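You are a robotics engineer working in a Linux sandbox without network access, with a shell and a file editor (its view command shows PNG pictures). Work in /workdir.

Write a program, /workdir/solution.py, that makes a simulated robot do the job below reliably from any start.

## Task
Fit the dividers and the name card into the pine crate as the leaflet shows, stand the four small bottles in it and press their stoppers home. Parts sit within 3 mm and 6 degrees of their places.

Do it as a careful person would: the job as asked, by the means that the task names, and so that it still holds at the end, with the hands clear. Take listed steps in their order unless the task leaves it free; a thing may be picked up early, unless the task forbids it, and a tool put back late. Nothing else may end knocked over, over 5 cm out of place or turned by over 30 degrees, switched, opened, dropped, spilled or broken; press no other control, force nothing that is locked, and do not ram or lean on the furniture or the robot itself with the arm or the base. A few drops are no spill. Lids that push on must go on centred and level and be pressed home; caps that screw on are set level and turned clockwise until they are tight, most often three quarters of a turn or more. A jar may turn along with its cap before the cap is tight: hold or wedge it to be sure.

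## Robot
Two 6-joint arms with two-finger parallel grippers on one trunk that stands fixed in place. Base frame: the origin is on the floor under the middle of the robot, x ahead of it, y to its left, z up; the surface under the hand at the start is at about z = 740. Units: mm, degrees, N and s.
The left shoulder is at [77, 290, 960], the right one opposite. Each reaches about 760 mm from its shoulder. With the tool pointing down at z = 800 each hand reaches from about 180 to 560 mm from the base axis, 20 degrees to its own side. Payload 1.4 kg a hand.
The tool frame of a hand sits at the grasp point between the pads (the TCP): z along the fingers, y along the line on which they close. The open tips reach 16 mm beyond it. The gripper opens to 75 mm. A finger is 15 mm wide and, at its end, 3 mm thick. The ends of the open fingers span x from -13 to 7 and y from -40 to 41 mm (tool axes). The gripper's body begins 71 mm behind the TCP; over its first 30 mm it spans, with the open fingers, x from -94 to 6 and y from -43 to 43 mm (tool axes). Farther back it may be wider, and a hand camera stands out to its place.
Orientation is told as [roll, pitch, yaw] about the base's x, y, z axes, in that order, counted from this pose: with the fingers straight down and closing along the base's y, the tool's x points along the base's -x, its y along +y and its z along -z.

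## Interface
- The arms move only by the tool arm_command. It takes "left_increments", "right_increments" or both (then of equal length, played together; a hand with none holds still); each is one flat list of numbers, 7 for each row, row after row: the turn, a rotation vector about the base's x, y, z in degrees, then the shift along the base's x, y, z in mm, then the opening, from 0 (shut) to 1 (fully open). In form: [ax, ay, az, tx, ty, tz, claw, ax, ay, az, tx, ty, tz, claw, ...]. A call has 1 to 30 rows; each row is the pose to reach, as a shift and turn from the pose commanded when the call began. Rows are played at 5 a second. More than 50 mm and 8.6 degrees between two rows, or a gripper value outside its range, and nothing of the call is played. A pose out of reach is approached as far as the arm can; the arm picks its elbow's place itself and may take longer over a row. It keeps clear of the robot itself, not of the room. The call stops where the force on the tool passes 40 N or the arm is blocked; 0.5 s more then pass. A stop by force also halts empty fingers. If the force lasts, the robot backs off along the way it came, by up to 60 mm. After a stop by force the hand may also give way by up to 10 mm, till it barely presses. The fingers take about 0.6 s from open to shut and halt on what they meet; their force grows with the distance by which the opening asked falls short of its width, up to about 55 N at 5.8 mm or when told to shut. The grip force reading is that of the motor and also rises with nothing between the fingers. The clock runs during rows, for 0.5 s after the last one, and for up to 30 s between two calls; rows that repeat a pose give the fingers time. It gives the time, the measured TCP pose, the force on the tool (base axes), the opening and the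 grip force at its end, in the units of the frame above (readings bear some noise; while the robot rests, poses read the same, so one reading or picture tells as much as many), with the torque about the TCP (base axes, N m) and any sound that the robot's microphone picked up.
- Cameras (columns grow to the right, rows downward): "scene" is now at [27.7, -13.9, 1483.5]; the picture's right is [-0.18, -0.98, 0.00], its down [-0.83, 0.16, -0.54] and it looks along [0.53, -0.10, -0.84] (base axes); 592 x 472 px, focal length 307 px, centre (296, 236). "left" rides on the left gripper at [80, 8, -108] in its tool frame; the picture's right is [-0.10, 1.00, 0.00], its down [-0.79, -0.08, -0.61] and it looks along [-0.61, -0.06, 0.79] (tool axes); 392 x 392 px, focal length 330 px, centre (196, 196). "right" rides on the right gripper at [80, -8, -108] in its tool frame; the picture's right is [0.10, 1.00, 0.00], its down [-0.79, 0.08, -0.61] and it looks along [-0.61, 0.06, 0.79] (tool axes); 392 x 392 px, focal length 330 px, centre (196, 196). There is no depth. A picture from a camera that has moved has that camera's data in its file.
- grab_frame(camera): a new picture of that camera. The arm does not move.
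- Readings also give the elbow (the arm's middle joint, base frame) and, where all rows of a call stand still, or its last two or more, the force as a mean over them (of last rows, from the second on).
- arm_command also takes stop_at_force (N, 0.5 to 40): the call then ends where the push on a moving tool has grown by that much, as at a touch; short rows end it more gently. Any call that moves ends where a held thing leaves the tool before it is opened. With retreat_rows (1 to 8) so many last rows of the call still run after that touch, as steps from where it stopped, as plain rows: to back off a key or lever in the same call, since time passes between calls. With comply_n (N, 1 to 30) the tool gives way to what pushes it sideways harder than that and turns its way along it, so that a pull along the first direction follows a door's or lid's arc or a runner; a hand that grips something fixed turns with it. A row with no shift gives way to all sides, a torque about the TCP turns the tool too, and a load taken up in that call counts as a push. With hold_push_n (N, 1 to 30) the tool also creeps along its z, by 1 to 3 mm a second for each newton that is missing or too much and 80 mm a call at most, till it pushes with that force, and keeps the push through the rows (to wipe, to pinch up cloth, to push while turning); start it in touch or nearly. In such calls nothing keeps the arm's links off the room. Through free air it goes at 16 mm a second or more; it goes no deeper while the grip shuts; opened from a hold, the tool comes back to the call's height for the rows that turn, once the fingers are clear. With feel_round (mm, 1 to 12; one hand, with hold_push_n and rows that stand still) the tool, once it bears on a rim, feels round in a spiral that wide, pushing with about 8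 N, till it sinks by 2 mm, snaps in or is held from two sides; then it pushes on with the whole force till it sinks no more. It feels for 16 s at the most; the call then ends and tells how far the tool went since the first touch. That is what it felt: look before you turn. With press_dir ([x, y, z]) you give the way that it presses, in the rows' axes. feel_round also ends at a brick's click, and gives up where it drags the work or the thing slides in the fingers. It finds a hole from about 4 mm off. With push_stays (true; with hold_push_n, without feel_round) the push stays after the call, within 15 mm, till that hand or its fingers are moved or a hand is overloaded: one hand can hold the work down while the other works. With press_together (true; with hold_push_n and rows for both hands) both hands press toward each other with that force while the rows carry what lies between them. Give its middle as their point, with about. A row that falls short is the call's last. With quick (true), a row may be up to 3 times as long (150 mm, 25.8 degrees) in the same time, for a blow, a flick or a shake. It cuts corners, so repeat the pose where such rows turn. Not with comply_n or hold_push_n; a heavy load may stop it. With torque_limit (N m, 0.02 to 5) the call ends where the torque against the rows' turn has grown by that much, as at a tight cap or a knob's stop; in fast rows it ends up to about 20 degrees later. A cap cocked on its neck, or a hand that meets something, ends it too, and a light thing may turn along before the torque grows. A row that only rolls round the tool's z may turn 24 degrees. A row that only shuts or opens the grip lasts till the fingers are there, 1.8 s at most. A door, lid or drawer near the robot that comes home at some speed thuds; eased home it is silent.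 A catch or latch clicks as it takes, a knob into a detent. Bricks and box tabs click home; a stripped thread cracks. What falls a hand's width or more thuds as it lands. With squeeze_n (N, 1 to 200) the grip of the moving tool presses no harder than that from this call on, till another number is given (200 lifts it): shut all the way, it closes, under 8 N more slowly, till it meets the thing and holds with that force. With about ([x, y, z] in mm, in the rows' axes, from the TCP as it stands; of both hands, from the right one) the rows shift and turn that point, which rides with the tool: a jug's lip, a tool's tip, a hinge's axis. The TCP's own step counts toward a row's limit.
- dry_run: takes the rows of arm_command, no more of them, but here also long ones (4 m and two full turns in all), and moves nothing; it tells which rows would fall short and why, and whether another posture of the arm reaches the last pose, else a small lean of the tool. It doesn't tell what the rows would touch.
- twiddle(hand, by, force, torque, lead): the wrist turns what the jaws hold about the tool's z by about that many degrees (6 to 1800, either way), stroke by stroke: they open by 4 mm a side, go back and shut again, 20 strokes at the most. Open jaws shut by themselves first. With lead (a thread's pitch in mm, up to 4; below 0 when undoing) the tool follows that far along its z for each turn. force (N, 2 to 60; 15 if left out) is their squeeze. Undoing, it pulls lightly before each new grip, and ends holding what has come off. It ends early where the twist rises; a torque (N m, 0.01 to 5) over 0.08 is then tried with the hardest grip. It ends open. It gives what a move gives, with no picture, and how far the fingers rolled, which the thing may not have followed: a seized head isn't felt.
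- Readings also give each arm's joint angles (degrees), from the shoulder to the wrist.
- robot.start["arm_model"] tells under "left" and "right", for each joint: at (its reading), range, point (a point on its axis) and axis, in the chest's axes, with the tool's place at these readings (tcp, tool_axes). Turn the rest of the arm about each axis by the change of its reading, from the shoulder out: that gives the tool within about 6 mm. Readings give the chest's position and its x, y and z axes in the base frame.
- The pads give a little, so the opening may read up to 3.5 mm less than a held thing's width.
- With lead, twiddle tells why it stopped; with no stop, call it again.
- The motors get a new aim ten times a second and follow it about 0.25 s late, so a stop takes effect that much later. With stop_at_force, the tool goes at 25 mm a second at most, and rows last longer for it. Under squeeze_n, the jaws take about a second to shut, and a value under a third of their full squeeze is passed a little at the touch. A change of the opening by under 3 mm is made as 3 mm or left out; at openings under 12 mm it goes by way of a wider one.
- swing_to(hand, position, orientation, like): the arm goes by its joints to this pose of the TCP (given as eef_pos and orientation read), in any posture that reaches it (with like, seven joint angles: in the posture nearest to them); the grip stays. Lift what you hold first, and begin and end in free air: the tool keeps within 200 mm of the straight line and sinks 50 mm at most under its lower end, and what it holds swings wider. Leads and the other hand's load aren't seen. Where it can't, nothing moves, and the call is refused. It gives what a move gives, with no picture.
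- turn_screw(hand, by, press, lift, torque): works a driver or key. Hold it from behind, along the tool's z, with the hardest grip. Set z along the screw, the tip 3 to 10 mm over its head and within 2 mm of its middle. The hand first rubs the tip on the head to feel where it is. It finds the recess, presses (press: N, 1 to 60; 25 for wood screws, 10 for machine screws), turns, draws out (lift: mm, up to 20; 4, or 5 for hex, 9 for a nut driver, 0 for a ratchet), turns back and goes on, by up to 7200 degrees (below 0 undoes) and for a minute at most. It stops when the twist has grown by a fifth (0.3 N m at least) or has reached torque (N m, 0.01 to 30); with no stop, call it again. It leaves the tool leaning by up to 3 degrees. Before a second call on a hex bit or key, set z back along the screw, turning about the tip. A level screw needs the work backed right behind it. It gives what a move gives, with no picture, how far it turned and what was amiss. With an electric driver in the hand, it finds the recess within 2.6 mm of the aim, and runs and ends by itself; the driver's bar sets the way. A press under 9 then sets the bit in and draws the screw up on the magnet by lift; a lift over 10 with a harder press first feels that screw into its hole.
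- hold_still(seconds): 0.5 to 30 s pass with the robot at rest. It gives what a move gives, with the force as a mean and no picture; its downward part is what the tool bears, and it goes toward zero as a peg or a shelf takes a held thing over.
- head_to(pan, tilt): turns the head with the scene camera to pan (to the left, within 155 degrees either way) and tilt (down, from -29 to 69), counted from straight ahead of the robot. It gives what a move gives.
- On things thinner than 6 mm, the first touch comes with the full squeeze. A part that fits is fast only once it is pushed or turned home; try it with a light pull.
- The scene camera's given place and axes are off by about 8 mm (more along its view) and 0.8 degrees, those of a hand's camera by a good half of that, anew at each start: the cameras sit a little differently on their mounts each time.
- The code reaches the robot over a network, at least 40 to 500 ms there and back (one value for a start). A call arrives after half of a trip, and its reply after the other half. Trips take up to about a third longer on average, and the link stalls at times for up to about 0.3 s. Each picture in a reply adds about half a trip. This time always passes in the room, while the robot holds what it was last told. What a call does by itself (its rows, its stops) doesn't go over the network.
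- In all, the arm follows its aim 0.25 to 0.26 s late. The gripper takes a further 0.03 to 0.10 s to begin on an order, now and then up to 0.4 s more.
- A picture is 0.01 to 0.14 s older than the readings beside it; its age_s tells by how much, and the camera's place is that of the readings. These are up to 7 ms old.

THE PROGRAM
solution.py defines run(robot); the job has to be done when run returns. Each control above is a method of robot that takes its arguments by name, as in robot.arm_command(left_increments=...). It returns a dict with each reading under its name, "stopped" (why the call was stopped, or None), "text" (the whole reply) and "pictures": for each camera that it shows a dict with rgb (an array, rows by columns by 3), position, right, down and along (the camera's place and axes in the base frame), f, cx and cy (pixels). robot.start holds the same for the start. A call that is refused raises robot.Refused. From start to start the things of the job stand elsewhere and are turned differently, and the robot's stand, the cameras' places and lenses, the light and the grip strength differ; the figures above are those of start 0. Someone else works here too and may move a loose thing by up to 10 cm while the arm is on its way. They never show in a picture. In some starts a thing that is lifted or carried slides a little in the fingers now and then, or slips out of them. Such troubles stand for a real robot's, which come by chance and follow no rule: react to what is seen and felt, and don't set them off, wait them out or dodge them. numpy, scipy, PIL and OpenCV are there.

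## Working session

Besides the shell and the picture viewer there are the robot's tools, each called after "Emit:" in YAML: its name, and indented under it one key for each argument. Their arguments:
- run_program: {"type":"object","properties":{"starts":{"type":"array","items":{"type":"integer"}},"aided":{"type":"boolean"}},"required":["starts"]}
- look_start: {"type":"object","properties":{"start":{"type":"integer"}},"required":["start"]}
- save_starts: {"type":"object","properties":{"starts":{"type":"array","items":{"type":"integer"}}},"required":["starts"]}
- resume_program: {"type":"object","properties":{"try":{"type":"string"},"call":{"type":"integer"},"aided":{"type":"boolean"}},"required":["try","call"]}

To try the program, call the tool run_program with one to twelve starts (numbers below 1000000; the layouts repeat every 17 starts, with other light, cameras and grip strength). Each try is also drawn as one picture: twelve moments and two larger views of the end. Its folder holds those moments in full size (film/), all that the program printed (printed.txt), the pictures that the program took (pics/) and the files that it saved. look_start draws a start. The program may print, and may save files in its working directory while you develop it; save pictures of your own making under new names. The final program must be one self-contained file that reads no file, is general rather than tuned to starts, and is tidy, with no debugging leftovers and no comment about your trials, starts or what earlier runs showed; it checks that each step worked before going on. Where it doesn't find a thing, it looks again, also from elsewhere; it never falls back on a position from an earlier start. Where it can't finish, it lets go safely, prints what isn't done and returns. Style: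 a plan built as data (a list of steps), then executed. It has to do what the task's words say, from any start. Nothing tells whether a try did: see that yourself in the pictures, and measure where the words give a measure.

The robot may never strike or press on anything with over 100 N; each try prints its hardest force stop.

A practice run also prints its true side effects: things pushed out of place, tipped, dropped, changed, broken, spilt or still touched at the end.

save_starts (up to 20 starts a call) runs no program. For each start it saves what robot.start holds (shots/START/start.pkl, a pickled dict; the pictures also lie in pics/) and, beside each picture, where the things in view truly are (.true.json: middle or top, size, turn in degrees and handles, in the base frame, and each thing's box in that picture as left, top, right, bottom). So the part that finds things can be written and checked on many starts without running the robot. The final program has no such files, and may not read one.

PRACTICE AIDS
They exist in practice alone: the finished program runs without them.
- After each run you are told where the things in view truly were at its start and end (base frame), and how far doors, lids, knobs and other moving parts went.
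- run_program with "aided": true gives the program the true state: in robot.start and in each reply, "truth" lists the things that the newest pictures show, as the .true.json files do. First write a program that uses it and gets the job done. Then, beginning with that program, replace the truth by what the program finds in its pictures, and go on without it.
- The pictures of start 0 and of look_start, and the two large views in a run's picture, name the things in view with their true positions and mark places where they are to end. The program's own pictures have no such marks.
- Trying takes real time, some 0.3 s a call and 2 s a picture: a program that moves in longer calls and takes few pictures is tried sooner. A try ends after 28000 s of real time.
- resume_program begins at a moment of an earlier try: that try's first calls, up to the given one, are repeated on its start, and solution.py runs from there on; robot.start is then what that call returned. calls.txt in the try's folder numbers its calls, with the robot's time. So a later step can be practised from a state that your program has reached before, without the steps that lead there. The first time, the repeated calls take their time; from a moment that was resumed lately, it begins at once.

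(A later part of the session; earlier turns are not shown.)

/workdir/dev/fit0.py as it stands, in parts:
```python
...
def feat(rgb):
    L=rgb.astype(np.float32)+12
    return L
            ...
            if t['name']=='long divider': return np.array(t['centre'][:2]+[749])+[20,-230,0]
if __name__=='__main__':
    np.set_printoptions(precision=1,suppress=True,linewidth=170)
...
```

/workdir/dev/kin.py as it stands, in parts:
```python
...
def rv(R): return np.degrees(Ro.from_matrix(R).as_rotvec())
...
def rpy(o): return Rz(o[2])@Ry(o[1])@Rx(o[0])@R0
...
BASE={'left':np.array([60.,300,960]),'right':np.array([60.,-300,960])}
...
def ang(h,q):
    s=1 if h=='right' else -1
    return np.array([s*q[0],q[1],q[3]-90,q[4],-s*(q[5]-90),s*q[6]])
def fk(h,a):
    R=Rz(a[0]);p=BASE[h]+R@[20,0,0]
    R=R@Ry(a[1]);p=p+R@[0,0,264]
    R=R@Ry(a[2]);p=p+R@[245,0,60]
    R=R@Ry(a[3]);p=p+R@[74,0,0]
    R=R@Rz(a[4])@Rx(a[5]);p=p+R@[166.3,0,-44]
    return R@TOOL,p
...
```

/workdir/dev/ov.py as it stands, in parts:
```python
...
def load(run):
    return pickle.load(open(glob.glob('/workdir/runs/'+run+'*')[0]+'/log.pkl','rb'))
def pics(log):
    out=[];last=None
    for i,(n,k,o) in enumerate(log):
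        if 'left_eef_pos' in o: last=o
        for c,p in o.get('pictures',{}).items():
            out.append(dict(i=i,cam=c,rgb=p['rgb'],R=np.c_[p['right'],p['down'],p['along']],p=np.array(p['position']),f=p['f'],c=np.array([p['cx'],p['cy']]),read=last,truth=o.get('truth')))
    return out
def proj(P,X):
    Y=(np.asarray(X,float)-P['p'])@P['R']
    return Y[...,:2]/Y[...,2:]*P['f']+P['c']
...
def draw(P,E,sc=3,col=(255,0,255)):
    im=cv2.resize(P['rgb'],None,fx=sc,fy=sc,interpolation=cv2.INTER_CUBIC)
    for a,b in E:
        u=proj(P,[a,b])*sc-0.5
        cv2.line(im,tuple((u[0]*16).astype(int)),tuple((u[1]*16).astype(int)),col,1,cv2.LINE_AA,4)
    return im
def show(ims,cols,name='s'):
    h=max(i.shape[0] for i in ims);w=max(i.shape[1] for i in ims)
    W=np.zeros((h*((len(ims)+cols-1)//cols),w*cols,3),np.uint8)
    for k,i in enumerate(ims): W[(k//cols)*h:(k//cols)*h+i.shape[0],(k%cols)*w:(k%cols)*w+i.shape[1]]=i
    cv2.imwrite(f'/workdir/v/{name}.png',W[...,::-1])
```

View /workdir/v/s.png

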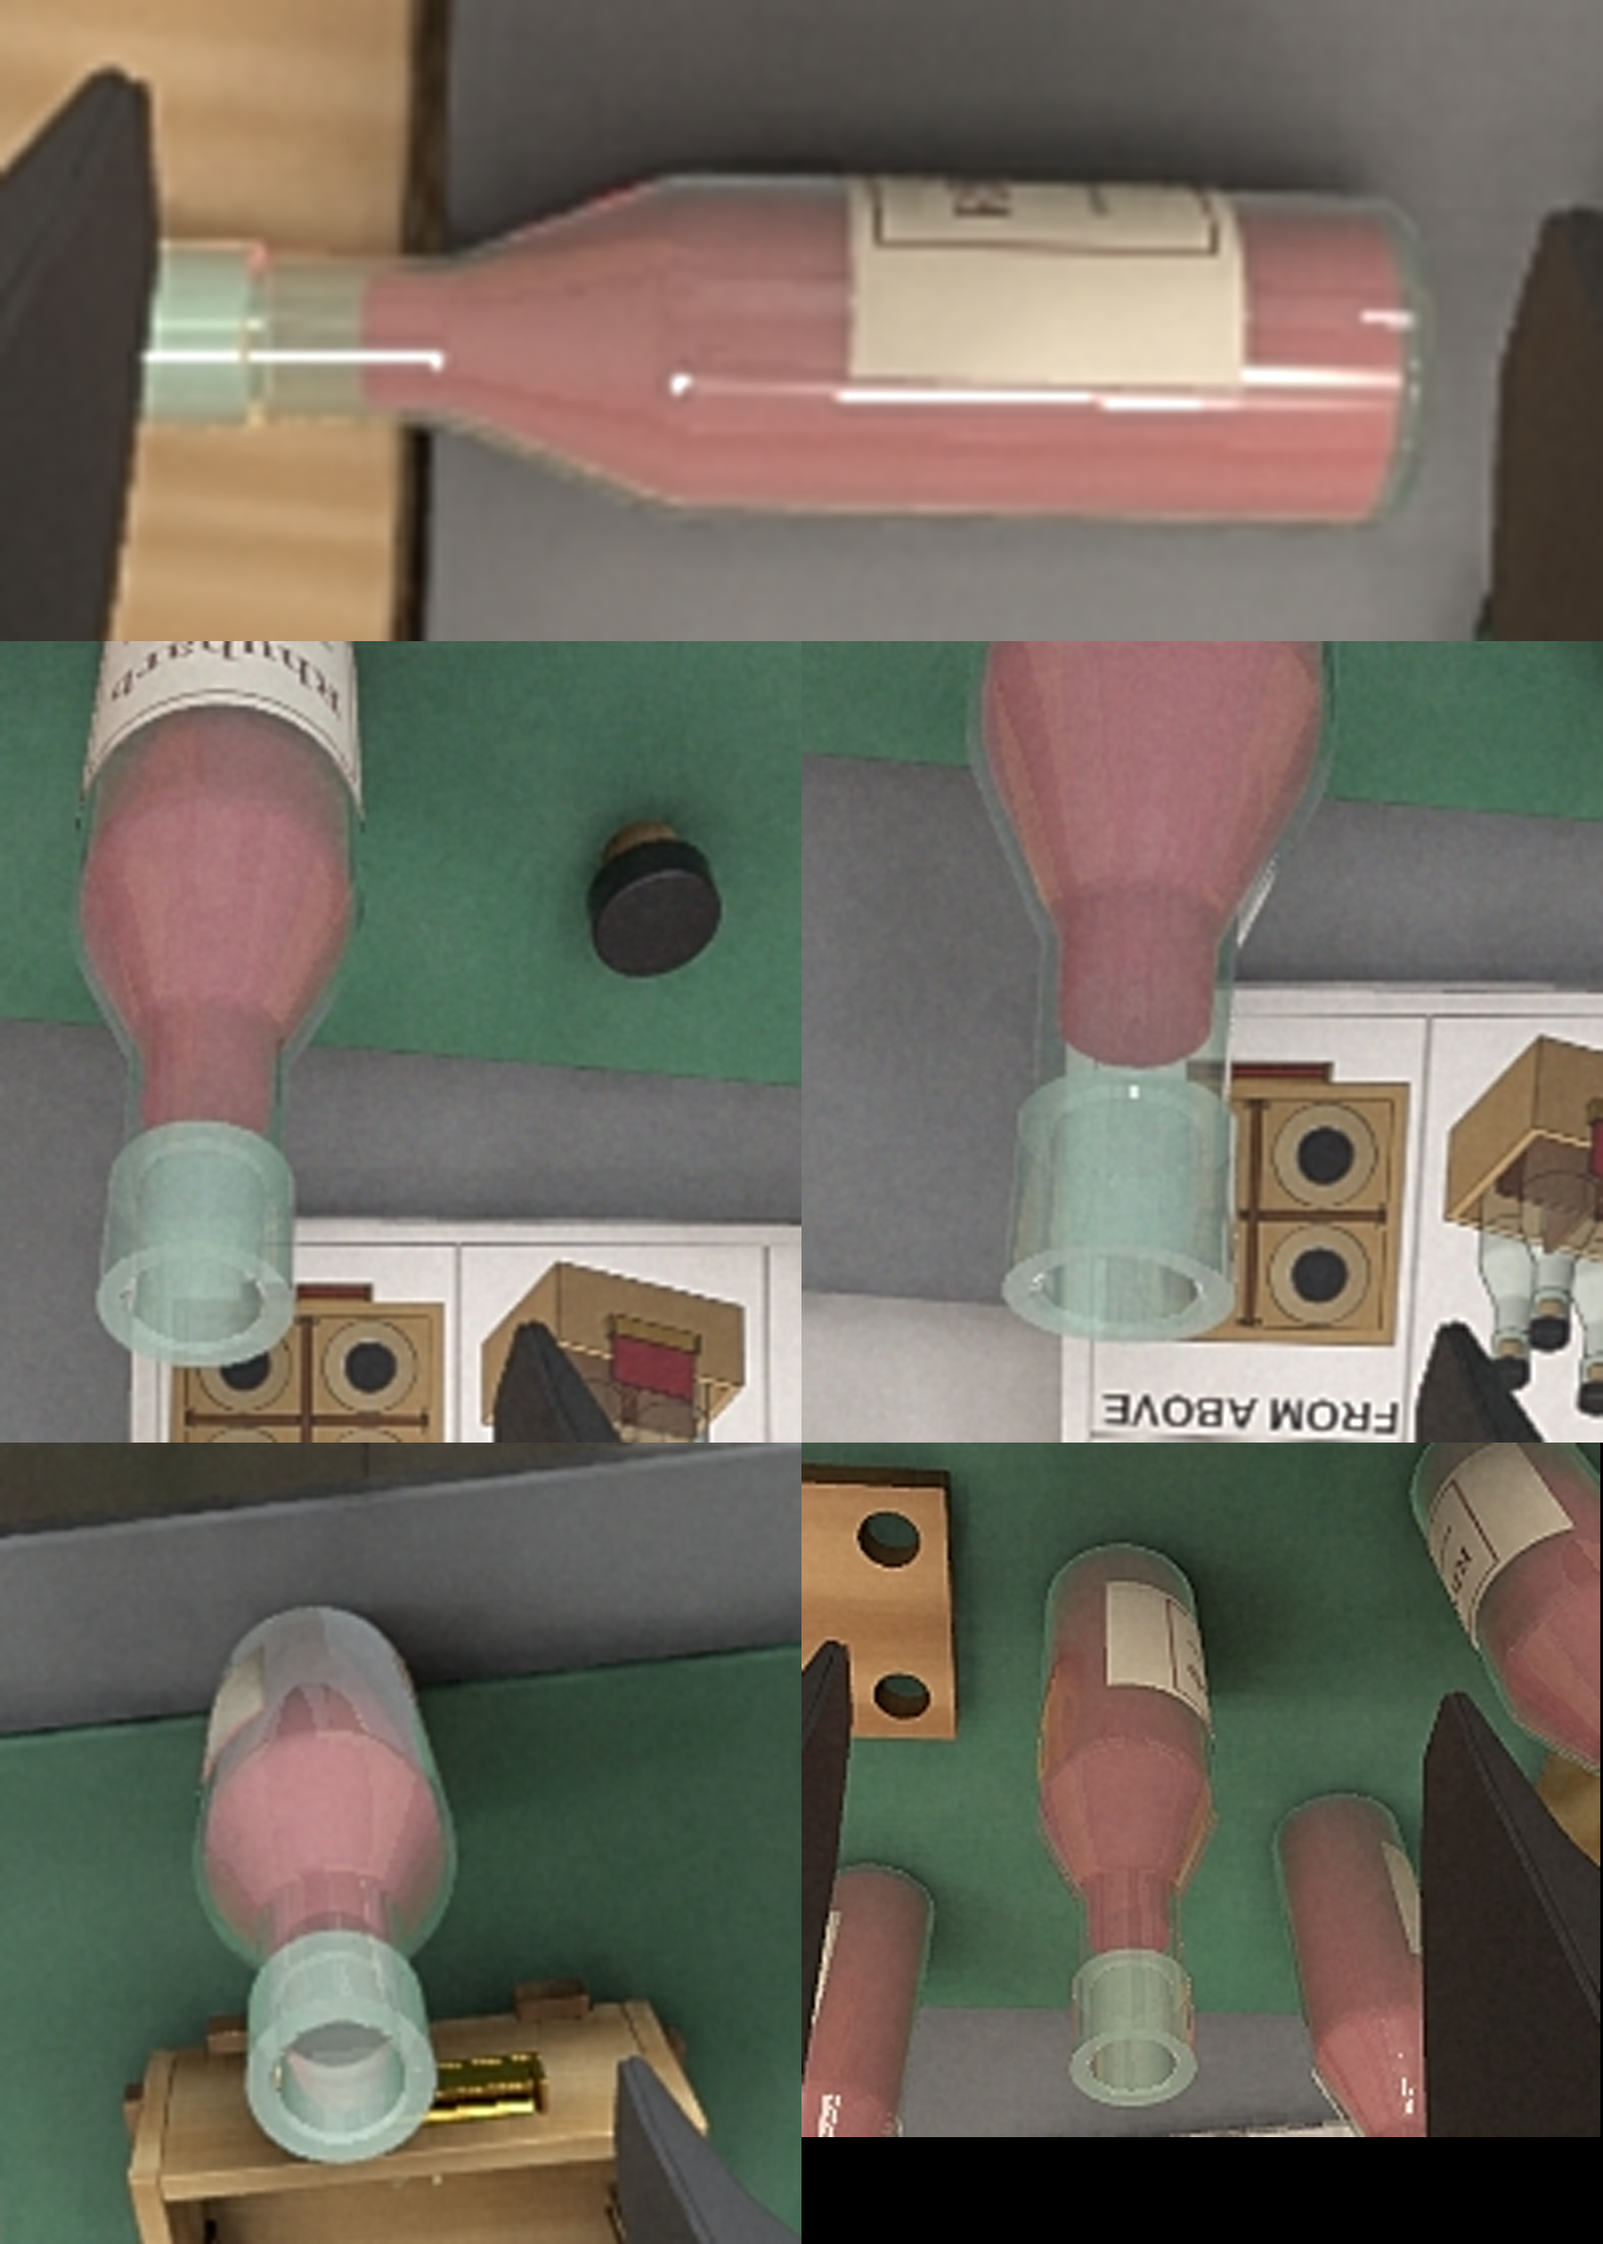

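```bash
mkdir -p /workdir/src; cd /workdir/src; cat > a_geometry.py <<'E'
"""Assemble the bottle crate: two dividers, the name card, four bottles and their stoppers.

The head camera maps the table. The hand cameras are calibrated on their own fingers and on
the crate, and then measure every part before it is gripped, while it is held and after it is
let go. The job is a list of steps (see plan), each with an action and a check.
Units are mm, degrees and N; poses are 4 x 4 matrices in the robot's base frame.
"""
import itertools
from collections import namedtuple

import cv2
import numpy as np
from scipy.ndimage import gaussian_filter1d
from scipy.optimize import least_squares
from scipy.spatial.transform import Rotation

TABLE_Z = 740.0
BOARD_Z = 749.0
UP = np.array([0.0, 0.0, 1.0])


class Trouble(Exception):
    """Something did not go as intended; the step may be tried again."""


# ---------------------------------------------------------------------------- geometry

def shift(x=0.0, y=0.0, z=0.0):
    pose = np.tile(np.eye(4), np.broadcast(x, y, z).shape + (1, 1))
    pose[..., 0, 3], pose[..., 1, 3], pose[..., 2, 3] = x, y, z
    return pose


def spin(axis, degrees):
    """Turn about a coordinate axis ("x", "y" or "z"); the angle may be an array."""
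    i, j = {"x": (1, 2), "y": (2, 0), "z": (0, 1)}[axis]
    angle = np.radians(degrees)
    pose = np.tile(np.eye(4), np.shape(angle) + (1, 1))
    pose[..., i, i] = pose[..., j, j] = np.cos(angle)
    pose[..., j, i] = np.sin(angle)
    pose[..., i, j] = -np.sin(angle)
    return pose


def motion(six):
    """Pose from a rotation vector and a shift."""
    pose = np.eye(4)
    pose[:3, :3] = cv2.Rodrigues(np.radians(np.asarray(six[:3], float)))[0]
    pose[:3, 3] = six[3:]
    return pose


def turn_of(pose):
    return Rotation.from_matrix(pose[..., :3, :3]).as_rotvec(degrees=True)


def inverse(pose):
    return np.linalg.inv(pose)


def apply(pose, points):
    return np.asarray(points, float) @ np.swapaxes(pose[..., :3, :3], -1, -2) + pose[..., None, :3, 3]


def place_of(pose):
    return pose[..., :3, 3]


def difference(goal, pose):
    """Turn and shift, in base axes, that lead from pose to goal."""
    return np.concatenate([turn_of(goal @ inverse(pose)), place_of(goal) - place_of(pose)], -1)


def moved(pose, six):
    """The pose turned about its own origin and shifted, in base axes."""
    result = motion(six)
    result[:3, :3] = result[:3, :3] @ pose[:3, :3]
    result[:3, 3] += pose[:3, 3]
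    return result


def between(start, end, count):
    """Poses along the straight line from start (left out) to end."""
    step = difference(end, start)
    return np.array([moved(start, step * (k + 1) / count) for k in range(count)])


def norm(vectors):
    return np.linalg.norm(vectors, axis=-1)


def unit(vectors):
    return vectors / np.maximum(norm(vectors), 1e-9)[..., None]


def dot(a, b):
    return (a * b).sum(-1)


def lean_of(pose):
    return float(np.degrees(np.arccos(np.clip(pose[2, 2], -1, 1))))


def yaw_of(pose):
    return float(np.degrees(np.arctan2(pose[1, 0], pose[0, 0])))


Solid = namedtuple("Solid", "pose half round")


def box(x0, x1, y0, y1, z0, z1):
    low, high = np.array([x0, y0, z0], float), np.array([x1, y1, z1], float)
    return Solid(shift(*(low + high) / 2), abs(high - low) / 2, False)


def cylinder(radius, z0, z1):
    return Solid(shift(z=(z0 + z1) / 2), np.array([radius, radius, (z1 - z0) / 2]), True)


class Solids:
    """Boxes and cylinders, for distances and for lines of sight."""

    def __init__(self, solids):
        self.inward = inverse(np.array([s.pose for s in solids]).reshape(-1, 4, 4))
        self.half = np.array([s.half for s in solids]).reshape(-1, 1, 3)
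        self.round = np.array([s.round for s in solids], bool)

    def distance(self, points):
        """Distance of each point from the nearest solid, below zero inside it."""
        local = apply(self.inward, points.reshape(-1, 3))
        beyond = abs(local) - self.half
        beyond[self.round, :, 0] = norm(local[self.round, :, :2]) - self.half[self.round, :, 0]
        beyond[self.round, :, 1] = -1e3
        distance = norm(np.maximum(beyond, 0)) + np.minimum(beyond.max(-1), 0)
        return distance.min(0, initial=1e3).reshape(points.shape[:-1])

    def hide(self, eye, points):
        """Which points lie behind a solid, seen from the eye."""
        half = self.half - 0.6
        start = apply(self.inward, eye[None])
        ray = apply(self.inward, points) - start + 1e-7
        ends = np.array([(-half - start) / ray, (half - start) / ray])
        enter, leave = ends.min(0), ends.max(0)
        a, b = dot(ray[..., :2], ray[..., :2]), dot(ray[..., :2], start[..., :2])
        root = b * b - a * (dot(start[..., :2], start[..., :2]) - half[..., 0] ** 2)
        reach = np.sign(root) * np.sqrt(abs(root))
        enter[self.round, :, 0] = ((-b - reach) / a)[self.round]
        leave[self.round, :, 0] = ((-b + reach) / a)[self.round]
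        enter, leave = enter.max(-1), leave.min(-1)
        return ((enter < leave) & (enter < 1) & (leave > 0)).any(0)
E
cd /workdir/dev; cat > fing.py <<'E'
# joint fit of finger outline (3D polylines) and camera mounts
from fit0 import *
from scipy.optimize import least_squares
np.set_printoptions(precision=2,suppress=True,linewidth=190)
def mount(P):
    h=P['cam'];R=rpy(P['read'][h+'_orientation']);p=np.array(P['read'][h+'_eef_pos'])
    return R.T@P['R'],R.T@(P['p']-p)
I=[];M={h:[] for h in BASE}
for i in range(17):
    st=pickle.load(open(f'/workdir/shots/{i}/start.pkl','rb'))
    for P in pics([('s',None,st)]):
        if P['cam']!='scene':
            M[P['cam']].append(mount(P));I.append(dict(key=(i,P['cam']),rgb=P['rgb'],w=75.,f=P['f'],c=P['c']))
for h in BASE: print(h,np.array([np.r_[rv(a),b] for a,b in M[h]]).mean(0),np.array([np.r_[rv(a),b] for a,b in M[h]]).std(0))
print(sorted(set(round(P['f'],1) for P in I)),set(tuple(P['c']) for P in I))
for run in ('005_start7','005_start0','005_start9','005_start12','006_start7'):
    PP=[P for P in pics(load(run)) if P['cam']!='scene']
    for h in BASE:
        V=[P for P in PP if P['cam']==h and P['i']>0]
        m=np.array([np.r_[rv(a),b] for a,b in map(mount,V)])
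        print(run,h,m.mean(0),m.std(0),[P['read'][h+'_gripper_width'] for P in V][:9])
E
python3 fing.py
```

```text
left [ -28.45  -31.4    91.75   79.59    7.93 -107.57] [0.05 0.06 0.06 0.34 0.31 0.29]
right [ -30.57  -27.75   81.09   80.03   -8.27 -107.71] [0.05 0.05 0.05 0.8  1.14 0.15]
[330.4] {(np.float64(196.0), np.float64(196.0))}
005_start7 left [ -28.48  -31.36   91.73   79.89    8.17 -107.77] [0.05 0.03 0.04 0.39 0.33 0.5 ] [75.1, 75.1, 75.1, 75.1, 75.1, 75.1, 75.1, 75.1, 75.1]
005_start7 right [ -30.58  -27.7    81.04   80.94   -7.84 -108.31] [0.04 0.04 0.05 0.29 0.62 0.33] [75.1, 75.1, 75.1, 75.1, 75.1, 75.1, 75.1, 75.1, 75.1]
005_start0 left [ -28.44  -31.34   91.75   79.92    8.17 -107.6 ] [0.12 0.05 0.06 0.75 0.31 0.42] [75.0, 75.0, 75.0, 75.0, 75.0, 75.0, 75.0, 75.0, 75.0]
005_start0 right [ -30.58  -27.73   81.07   81.11   -7.88 -108.33] [0.04 0.04 0.03 0.25 0.83 0.29] [75.0, 75.0, 75.0, 75.0, 75.0, 75.0, 75.0, 75.0, 75.0]
005_start9 left [ -28.49  -31.36   91.71   80.07    8.08 -107.7 ] [0.12 0.06 0.08 0.5  0.44 0.19] [75.1, 75.1, 75.1, 75.1, 75.1, 75.1, 75.1, 75.1, 75.1]
005_start9 right [ -30.58  -27.68   81.05   80.65   -7.89 -108.02] [0.05 0.06 0.04 0.45 0.79 0.36] [75.1, 75.1, 75.1, 75.1, 75.1, 75.1, 75.1, 75.1, 75.1]
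005_start12 left [ -28.44  -31.42   91.74   79.71    8.13 -107.58] [0.06 0.04 0.03 0.28 0.24 0.16] [75.0, 75.0, 75.0, 75.0, 75.0, 75.0, 75.0, 75.0, 75.0]
005_start12 right [ -30.54  -27.74   81.05   80.31   -8.99 -107.94] [0.04 0.06 0.03 0.63 0.44 0.35] [75.0, 75.0, 75.0, 75.0, 75.0, 75.0, 75.0, 75.0, 75.0]
006_start7 left [ -28.49  -31.34   91.73   79.77    8.06 -107.39] [0.02 0.05 0.01 0.06 0.15 0.15] [75.1, 53.0, 29.9, 8.2, 0.0]
006_start7 right [ -30.59  -27.69   81.07   80.51   -8.05 -108.71] [0.03 0.04 0.02 0.17 0.61 0.29] [75.1, 53.0, 29.9, 8.2, 0.0, 75.1, 75.1, 75.1, 75.1]
```

```bash
cd /workdir/dev; cat > t1.py <<'E'
from ov import *
np.set_printoptions(precision=2,suppress=True,linewidth=190)
def T(h,P):
    o=P['read'];a=ang(h,o[h+'_joint angles']);R,p=fk(h,a)
    return np.r_[R.T@(np.array(o[h+'_eef_pos'])-p),R.T@(P['p']-p),rv(R.T@rpy(o[h+'_orientation'])),o['chest position'],o['chest axes'][0],o['chest axes'][1][2]]
for h in BASE:
    X=[]
    for i in range(17):
        st=pickle.load(open(f'/workdir/shots/{i}/start.pkl','rb'))
        X+=[T(h,P) for P in pics([('s',None,st)]) if P['cam']==h]
    print(h,np.mean(X,0),np.std(X,0))
    for run in ('005_start7','005_start0','005_start9','005_start12'):
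        X=[T(h,P) for P in pics(load(run)) if P['cam']==h]
        print(' ',np.mean(X,0),np.std(X,0))
print(np.array(X)[:,:9])
E
python3 t1.py
```

```text
left [   0.05    0.01   -0.07   79.66    7.95 -107.62    0.01   -0.01   -0.      0.03   -0.    960.02    1.      0.      0.      0.  ] [0.19 0.21 0.24 0.34 0.4  0.24 0.04 0.03 0.05 0.1  0.11 0.07 0.   0.   0.   0.  ]
  [   0.06   -0.02    0.01   79.92    8.14 -107.76    0.      0.01   -0.      0.      0.1   960.      1.      0.      0.      0.  ] [0.27 0.2  0.23 0.45 0.33 0.5  0.04 0.05 0.05 0.   0.   0.   0.   0.   0.   0.  ]
  [   0.01   -0.02    0.07   79.9     8.17 -107.54    0.01    0.      0.02   -0.1    -0.1   960.1     1.      0.      0.      0.  ] [0.28 0.19 0.28 0.71 0.28 0.51 0.05 0.05 0.06 0.   0.   0.   0.   0.   0.   0.  ]
  [  -0.05   -0.03   -0.04   79.97    8.04 -107.77   -0.      0.01   -0.01   -0.1     0.1   960.      1.      0.      0.      0.  ] [0.18 0.18 0.26 0.48 0.45 0.24 0.05 0.05 0.04 0.   0.   0.   0.   0.   0.   0.  ]
  [  -0.07   -0.07   -0.07   79.63    8.08 -107.66    0.      0.      0.01    0.      0.2   959.9     1.      0.      0.      0.  ] [0.27 0.26 0.23 0.3  0.22 0.18 0.04 0.05 0.06 0.   0.   0.   0.   0.   0.   0.  ]
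right [  -0.1     0.02    0.01   79.94   -8.24 -107.7     0.01   -0.     -0.01    0.03   -0.    960.02    1.      0.      0.      0.  ] [0.24 0.13 0.15 0.83 1.14 0.17 0.04 0.06 0.05 0.1  0.11 0.07 0.   0.   0.   0.  ]
  [  -0.13    0.      0.     80.78   -7.92 -108.26    0.     -0.01   -0.      0.      0.1   960.      1.      0.      0.      0.  ] [0.29 0.22 0.21 0.36 0.63 0.42 0.05 0.04 0.04 0.   0.   0.   0.   0.   0.   0.  ]
  [   0.     -0.01    0.01   81.08   -7.98 -108.28   -0.      0.01   -0.01   -0.1    -0.1   960.1     1.      0.      0.      0.  ] [0.24 0.21 0.23 0.33 0.78 0.4  0.06 0.06 0.05 0.   0.   0.   0.   0.   0.   0.  ]
  [   0.1     0.02    0.06   80.71   -7.93 -107.96   -0.01    0.01    0.01   -0.1     0.1   960.      1.      0.      0.      0.  ] [0.24 0.14 0.22 0.46 0.79 0.36 0.06 0.03 0.05 0.   0.   0.   0.   0.   0.   0.  ]
  [   0.06   -0.1     0.01   80.34   -9.08 -107.92    0.03   -0.     -0.      0.      0.2   959.9     1.      0.      0.      0.  ] [0.13 0.37 0.23 0.61 0.56 0.36 0.05 0.05 0.04 0.   0.   0.   0.   0.   0.   0.  ]
[[   0.06   -0.05    0.17   79.89   -9.71 -107.61    0.04   -0.02   -0.  ]
 [  -0.02    0.02    0.04   80.12   -9.15 -108.31    0.04   -0.01   -0.06]
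 [   0.19   -0.46   -0.04   80.54   -9.25 -108.57    0.11   -0.04    0.03]
 [   0.3     0.49   -0.11   79.93   -8.88 -108.07   -0.11    0.02    0.03]
 [   0.07   -0.78   -0.03   80.81   -9.3  -108.64    0.08    0.05    0.04]
 [   0.15   -0.18    0.18   80.33   -9.26 -108.09    0.05    0.06    0.02]
 [   0.     -0.2     0.59   79.76   -9.55 -107.39    0.03    0.14    0.02]
 [   0.21   -0.3     0.13   81.28   -8.58 -107.93    0.01   -0.04    0.03]
 [  -0.2     0.32    0.11   80.87   -7.65 -108.     -0.02   -0.04   -0.03]
 [   0.17   -0.1    -0.01   79.54   -9.53 -107.62    0.07    0.01    0.  ]
 [   0.14   -0.86    0.22   79.84   -9.84 -107.51    0.07   -0.03   -0.08]
 [  -0.14    0.52    0.1    80.9    -8.56 -107.89   -0.04    0.01   -0.03]
 [   0.08   -0.15   -0.35   79.89   -9.59 -107.92    0.02   -0.01   -0.02]
 [   0.01    0.22   -0.43   80.39   -8.89 -108.22    0.03   -0.04   -0.04]
 [  -0.08    0.2    -0.24   81.02   -8.89 -107.65    0.01   -0.09   -0.03]
 [  -0.04   -0.04   -0.08   81.39   -8.26 -107.82    0.03   -0.05    0.05]
 [   0.09   -0.27   -0.05   79.29   -9.53 -107.41    0.05    0.03    0.02]]
```

```bash
cd /workdir/dev; cat > fing.py <<'E'
# joint fit of finger outline (3D polylines) and camera mounts
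from fit0 import *
np.set_printoptions(precision=2,suppress=True,linewidth=190)
NOM={'left':(rot([-28.46,-31.37,91.74]),np.array([79.8,8.05,-107.7])),'right':(rot([-30.57,-27.72,81.07]),np.array([80.2,-8.1,-107.9]))}
I=[]
for i in range(17):
    st=pickle.load(open(f'/workdir/shots/{i}/start.pkl','rb'))
    for P in pics([('s',None,st)]):
        if P['cam']!='scene': I.append(dict(key=(i,P['cam']),rgb=P['rgb'],w=75.))
for run,s in (('005_start7',7),('005_start0',0),('005_start9',9),('005_start12',12),('006_start7',7)):
    PP=[P for P in pics(load(run)) if P['cam']!='scene']
    for h in BASE:
        V=[P for P in PP if P['cam']==h and P['i']>0]
        if run[2]=='5': I.append(dict(key=(s,h),rgb=np.mean([P['rgb'] for P in V],0).astype(np.uint8),w=75.))
        else: I+=[dict(key=(s,h),rgb=P['rgb'],w=P['read'][h+'_gripper_width']) for P in V[:4]]*2
keys=sorted(set(P['key'] for P in I))
# vertices x,t,z : inner from base to tip, then outer from tip to base
G=np.array([[-62,0,-38],[-30,0,-12],[-12,0,6],[-2,0,15],[3,.3,16],[3,3,16],[6,7,-12],[7,26,-48]],float)
SG=np.array([[8,.05,8],[6,.05,6],[4,.05,4],[3,.05,1],[3,.5,.1],[3,.5,.1],[.5,3,5],[.5,6,.1]])
NS=[14,8,5,2,2,12,14]
def pts(G,w):
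    X=[];T=[]
    for s in (-1,1):
        V=G*[1,s,1]+[0,s*w/2,0]
        for a,b,n in zip(V,V[1:],NS):
            X+=list(a+(b-a)*((np.arange(n)+.5)/n)[:,None]);T+=[(b-a)*s/np.linalg.norm(b-a)]*n
    return np.array(X),np.array(T)
def cam(key,m):
    R,p=NOM[key[1]];return dict(R=rot(m[:3])@R,p=p+m[3:],f=330.4,c=np.array([196.,196]))
def srch(F,uv,n,reach):
    s=np.arange(-reach-3,reach+3.01,.5);t=np.c_[-n[:,1],n[:,0]]
    P=uv[:,None,None]+s[None,:,None,None]*n[:,None,None]+np.arange(-1,2)[None,None,:,None]*t[:,None,None]-.5
    V=cv2.remap(F,P[...,0].reshape(len(uv),-1).astype(np.float32),P[...,1].reshape(len(uv),-1).astype(np.float32),cv2.INTER_LINEAR,borderMode=cv2.BORDER_REPLICATE).reshape(len(uv),len(s),3,3).mean(2)
    Gd=gaussian_filter1d(V/V.mean((1,2),keepdims=True),1.6,axis=1,order=1)*2
    S=np.linalg.norm(Gd,axis=2)*(Gd.sum(2)>0)
    a,b,c=S[:,:-2],S[:,1:-1],S[:,2:]
    pk=(b>a)&(b>=c)&(b>0.06)&(np.abs(s[1:-1])<=reach)
    return s[1:-1]+.25*(a-c)/np.minimum(a-2*b+c,-1e-9),np.where(pk,b,0)
if __name__=='__main__':
  Mo={k:np.zeros(6) for k in keys};SM=np.array([.4,.4,.4,2.5,2.5,3.5]);G0_=G.copy()
  for reach in (24,24,16,12,8,6,4,3,2,2,2):
    for P in I:
        Q=cam(P['key'],Mo[P['key']]);X,T=pts(G,P['w']);uv=proj(Q,X);t=proj(Q,X+T*.1)-uv;t/=np.linalg.norm(t,axis=1)[:,None]
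        n=np.c_[t[:,1],-t[:,0]];off,st=srch(feat(P['rgb']),uv,n,reach)
        vis=(uv.min(1)>4)&(uv[:,0]<388)&(uv[:,1]<305)
        st=np.where(st>.4*st.max(1,keepdims=True),st,0)*vis[:,None];P['m']=uv,n,off,st
    for sc in reach*np.array([.6,.4,.25]):
        N=24+6*len(keys);H=np.zeros((N,N));b=np.zeros(N);rr=[]
        for P in I:
            uv,n,off,st=P['m'];j=24+6*keys.index(P['key'])
            f=lambda z:((proj(cam(P['key'],Mo[P['key']]+z[24:]),pts(G+z[:24].reshape(8,3),P['w'])[0])-uv)*n).sum(1)
            r0=f(np.zeros(30));J=np.array([(f(e*.01)-r0)/.01 for e in np.eye(30)]).T
            d=off-r0[:,None];k=np.argmax(st/(1+(d/sc)**2),1);i=np.arange(len(k));d=d[i,k]
            w=(st[i,k]>0)/(1+(d/sc)**2)**2/max(sc,.4)**2/2;ix=np.r_[0:24,j:j+6]
            H[np.ix_(ix,ix)]+=J.T@(J*w[:,None]);b[ix]+=J.T@(w*d);rr+=list(d[st[i,k]>0]);P['ok']=((abs(d)<1)&(st[i,k]>0)).mean()
        W=1/np.r_[SG.ravel(),np.tile(SM,len(keys))]**2;x=np.r_[(G-G0_).ravel(),np.ravel([Mo[k] for k in keys])]
        dx=np.linalg.solve(H+np.diag(W),b-W*x);G=G+dx[:24].reshape(8,3)
        for q,k in enumerate(keys): Mo[k]=Mo[k]+dx[24+6*q:30+6*q]
    print(reach,np.median(np.abs(rr)),len(rr))
  print(G);A=np.array([Mo[k] for k in keys]);print(A.mean(0),A.std(0),abs(A).max(0));print(np.array([P['ok'] for P in I]))
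  for k in keys:
    if k[0] in (0,7,9,12): print(k,Mo[k])
  pickle.dump((G,Mo),open('fing.pkl','wb'))
  ims=[]
  for P in I[-8:-4]+I[2:4]:
    X,T=pts(G,P['w']);Q=dict(cam(P['key'],Mo[P['key']]),rgb=P['rgb']);ims.append(draw(Q,list(zip(X-T*.3,X+T*.3)),2)[200:])
  show(ims,2)
E
time python3 fing.py
```

```text
24 0.960159362355177 5318
24 0.7250494707488249 5342
16 0.4727104165246004 5405
12 0.366126079038826 5353
8 0.2668645011948911 5321
6 0.2163583621066745 5276
4 0.17615744481644802 5251
3 0.1591529313682555 5205
2 0.1358414636729102 5145
2 0.13458026211263982 5123
2 0.13293589901820158 5134
[[-49.25   0.04 -49.76]
 [-27.09   0.2  -11.6 ]
 [-16.68   0.02   3.03]
 [ -4.95  -0.02  15.52]
 [  4.96   0.11  16.  ]
 [  5.84   2.61  16.01]
 [  6.06   7.44 -11.78]
 [  6.41  22.3  -48.  ]]
[-0.01  0.   -0.01  0.35 -0.26 -0.45] [0.22 0.2  0.26 4.12 2.35 4.7 ] [ 0.46  0.41  0.76  9.99  6.58 10.04]
[0.8  0.54 0.72 0.75 0.83 0.79 0.86 0.75 0.82 0.58 0.52 0.39 0.72 0.8  0.72 0.7  0.75 0.77 0.82 0.59 0.82 0.65 0.79 0.76 0.8  0.67 0.79 0.63 0.8  0.71 0.82 0.53 0.72 0.76 0.81 0.79 0.79
 0.82 0.84 0.83 0.87 0.87 0.81 0.84 0.74 0.75 0.81 0.84 0.74 0.75 0.79 0.82 0.75 0.74 0.79 0.82 0.75 0.74]
(0, 'left') [-0.03  0.19 -0.04 -2.49 -2.69  3.59]
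(0, 'right') [ 0.26 -0.03 -0.36 -3.77 -0.38 -0.67]
(7, 'left') [ 0.32  0.36 -0.27 -1.65 -3.12  1.26]
(7, 'right') [ 0.17 -0.41 -0.28  0.83  1.97  3.89]
(9, 'left') [-0.04  0.14  0.23  9.99 -0.36 -5.21]
(9, 'right') [-0.11  0.36 -0.21 -2.    3.62 -2.37]
(12, 'left') [-0.23 -0.19  0.4   0.44 -0.81 -5.51]
(12, 'right') [-0.05  0.17  0.25  1.7  -2.66 -5.6 ]
real	0m17.077s
user	0m15.891s
sys	0m0.079s
```

View /workdir/v/s.png

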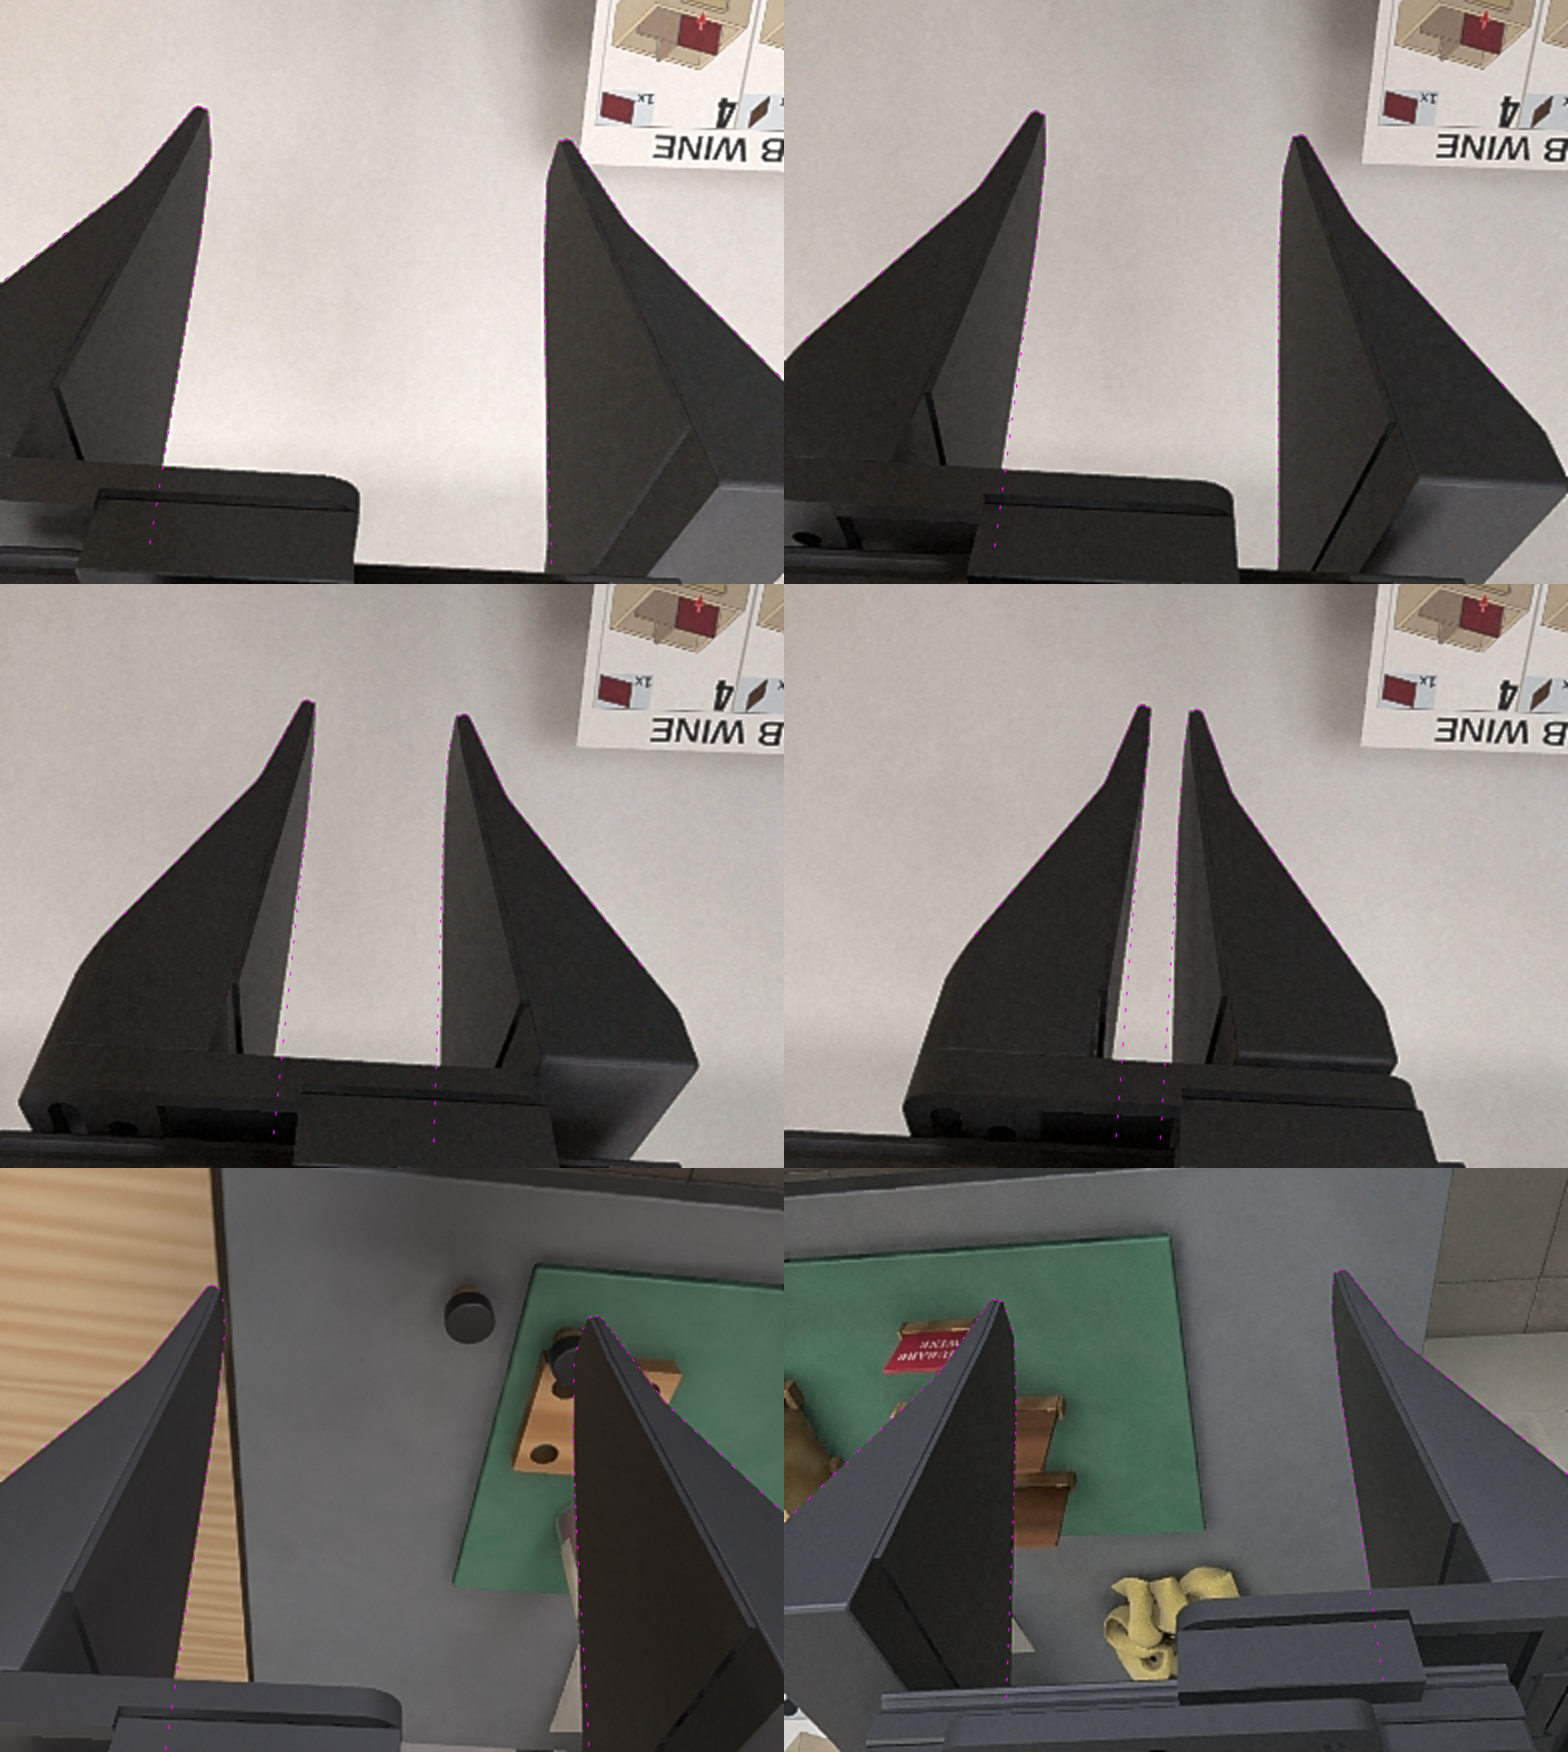

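```bash
cd /workdir/dev; sed -i 's/^SG=.*/SG=np.array([[20,2,20],[10,1,10],[4,.7,4],[3,.3,1],[3,.5,.1],[3,.5,.1],[.5,3,5],[.5,6,.1]])/; s/^G=np.array.*/G=np.array([[-70,1,-36],[-30,0.3,-10],[-17,0,3],[-5,0,15.5],[5,.1,16],[5.8,2.6,16],[6.3,7.4,-12],[6.5,22.3,-48]],float)/; s/for P in V\[:4\]\]\*2/for P in V[:4]]*4/; s/SM=np.array(.*);G0/SM=np.array([.3,.3,.3,4,2.5,4.7]);G0/' fing.py; python3 fing.py | tail -24
```

```text
4 0.11778662034048303 6916
3 0.10968538419309631 6876
2 0.09766746651889772 6877
2 0.09879300912531205 6825
2 0.09689791536508183 6963
[[-52.1    2.34 -36.89]
 [-25.99   0.59  -7.59]
 [-17.51   0.05   1.85]
 [ -4.95  -0.01  15.53]
 [  5.09   0.12  15.99]
 [  5.95   2.63  16.02]
 [  6.11   7.51 -11.72]
 [  6.39  22.45 -48.  ]]
[ 0.    0.   -0.02  0.53 -0.26 -0.52] [0.22 0.18 0.21 4.21 2.47 4.75] [ 0.44  0.44  0.54 10.37  6.93  9.9 ]
[0.82 0.56 0.74 0.79 0.87 0.81 0.89 0.79 0.86 0.61 0.54 0.42 0.75 0.82 0.75 0.74 0.77 0.81 0.84 0.64 0.85 0.68 0.82 0.82 0.84 0.7  0.82 0.66 0.83 0.73 0.86 0.58 0.75 0.79 0.84 0.82 0.82
 0.86 0.88 0.87 0.9  0.9  0.84 0.89 0.89 0.89 0.84 0.89 0.89 0.89 0.84 0.89 0.89 0.89 0.84 0.89 0.89 0.89 0.82 0.89 0.89 0.88 0.82 0.89 0.89 0.88 0.82 0.89 0.89 0.88 0.82 0.89 0.89 0.88]
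(0, 'left') [-0.06  0.18 -0.15 -2.35 -2.91  3.59]
(0, 'right') [ 0.28 -0.02 -0.28 -3.66 -0.21 -0.73]
(7, 'left') [ 0.3   0.35 -0.32 -1.45 -3.2   1.22]
(7, 'right') [ 0.18 -0.44 -0.23  1.04  2.06  3.9 ]
(9, 'left') [-0.11  0.07  0.02 10.37 -0.86 -5.3 ]
(9, 'right') [-0.06  0.35 -0.11 -1.82  3.86 -2.43]
(12, 'left') [-0.28 -0.11  0.26  0.49 -1.13 -5.66]
(12, 'right') [ 0.    0.17  0.33  1.85 -2.48 -5.7 ]
```

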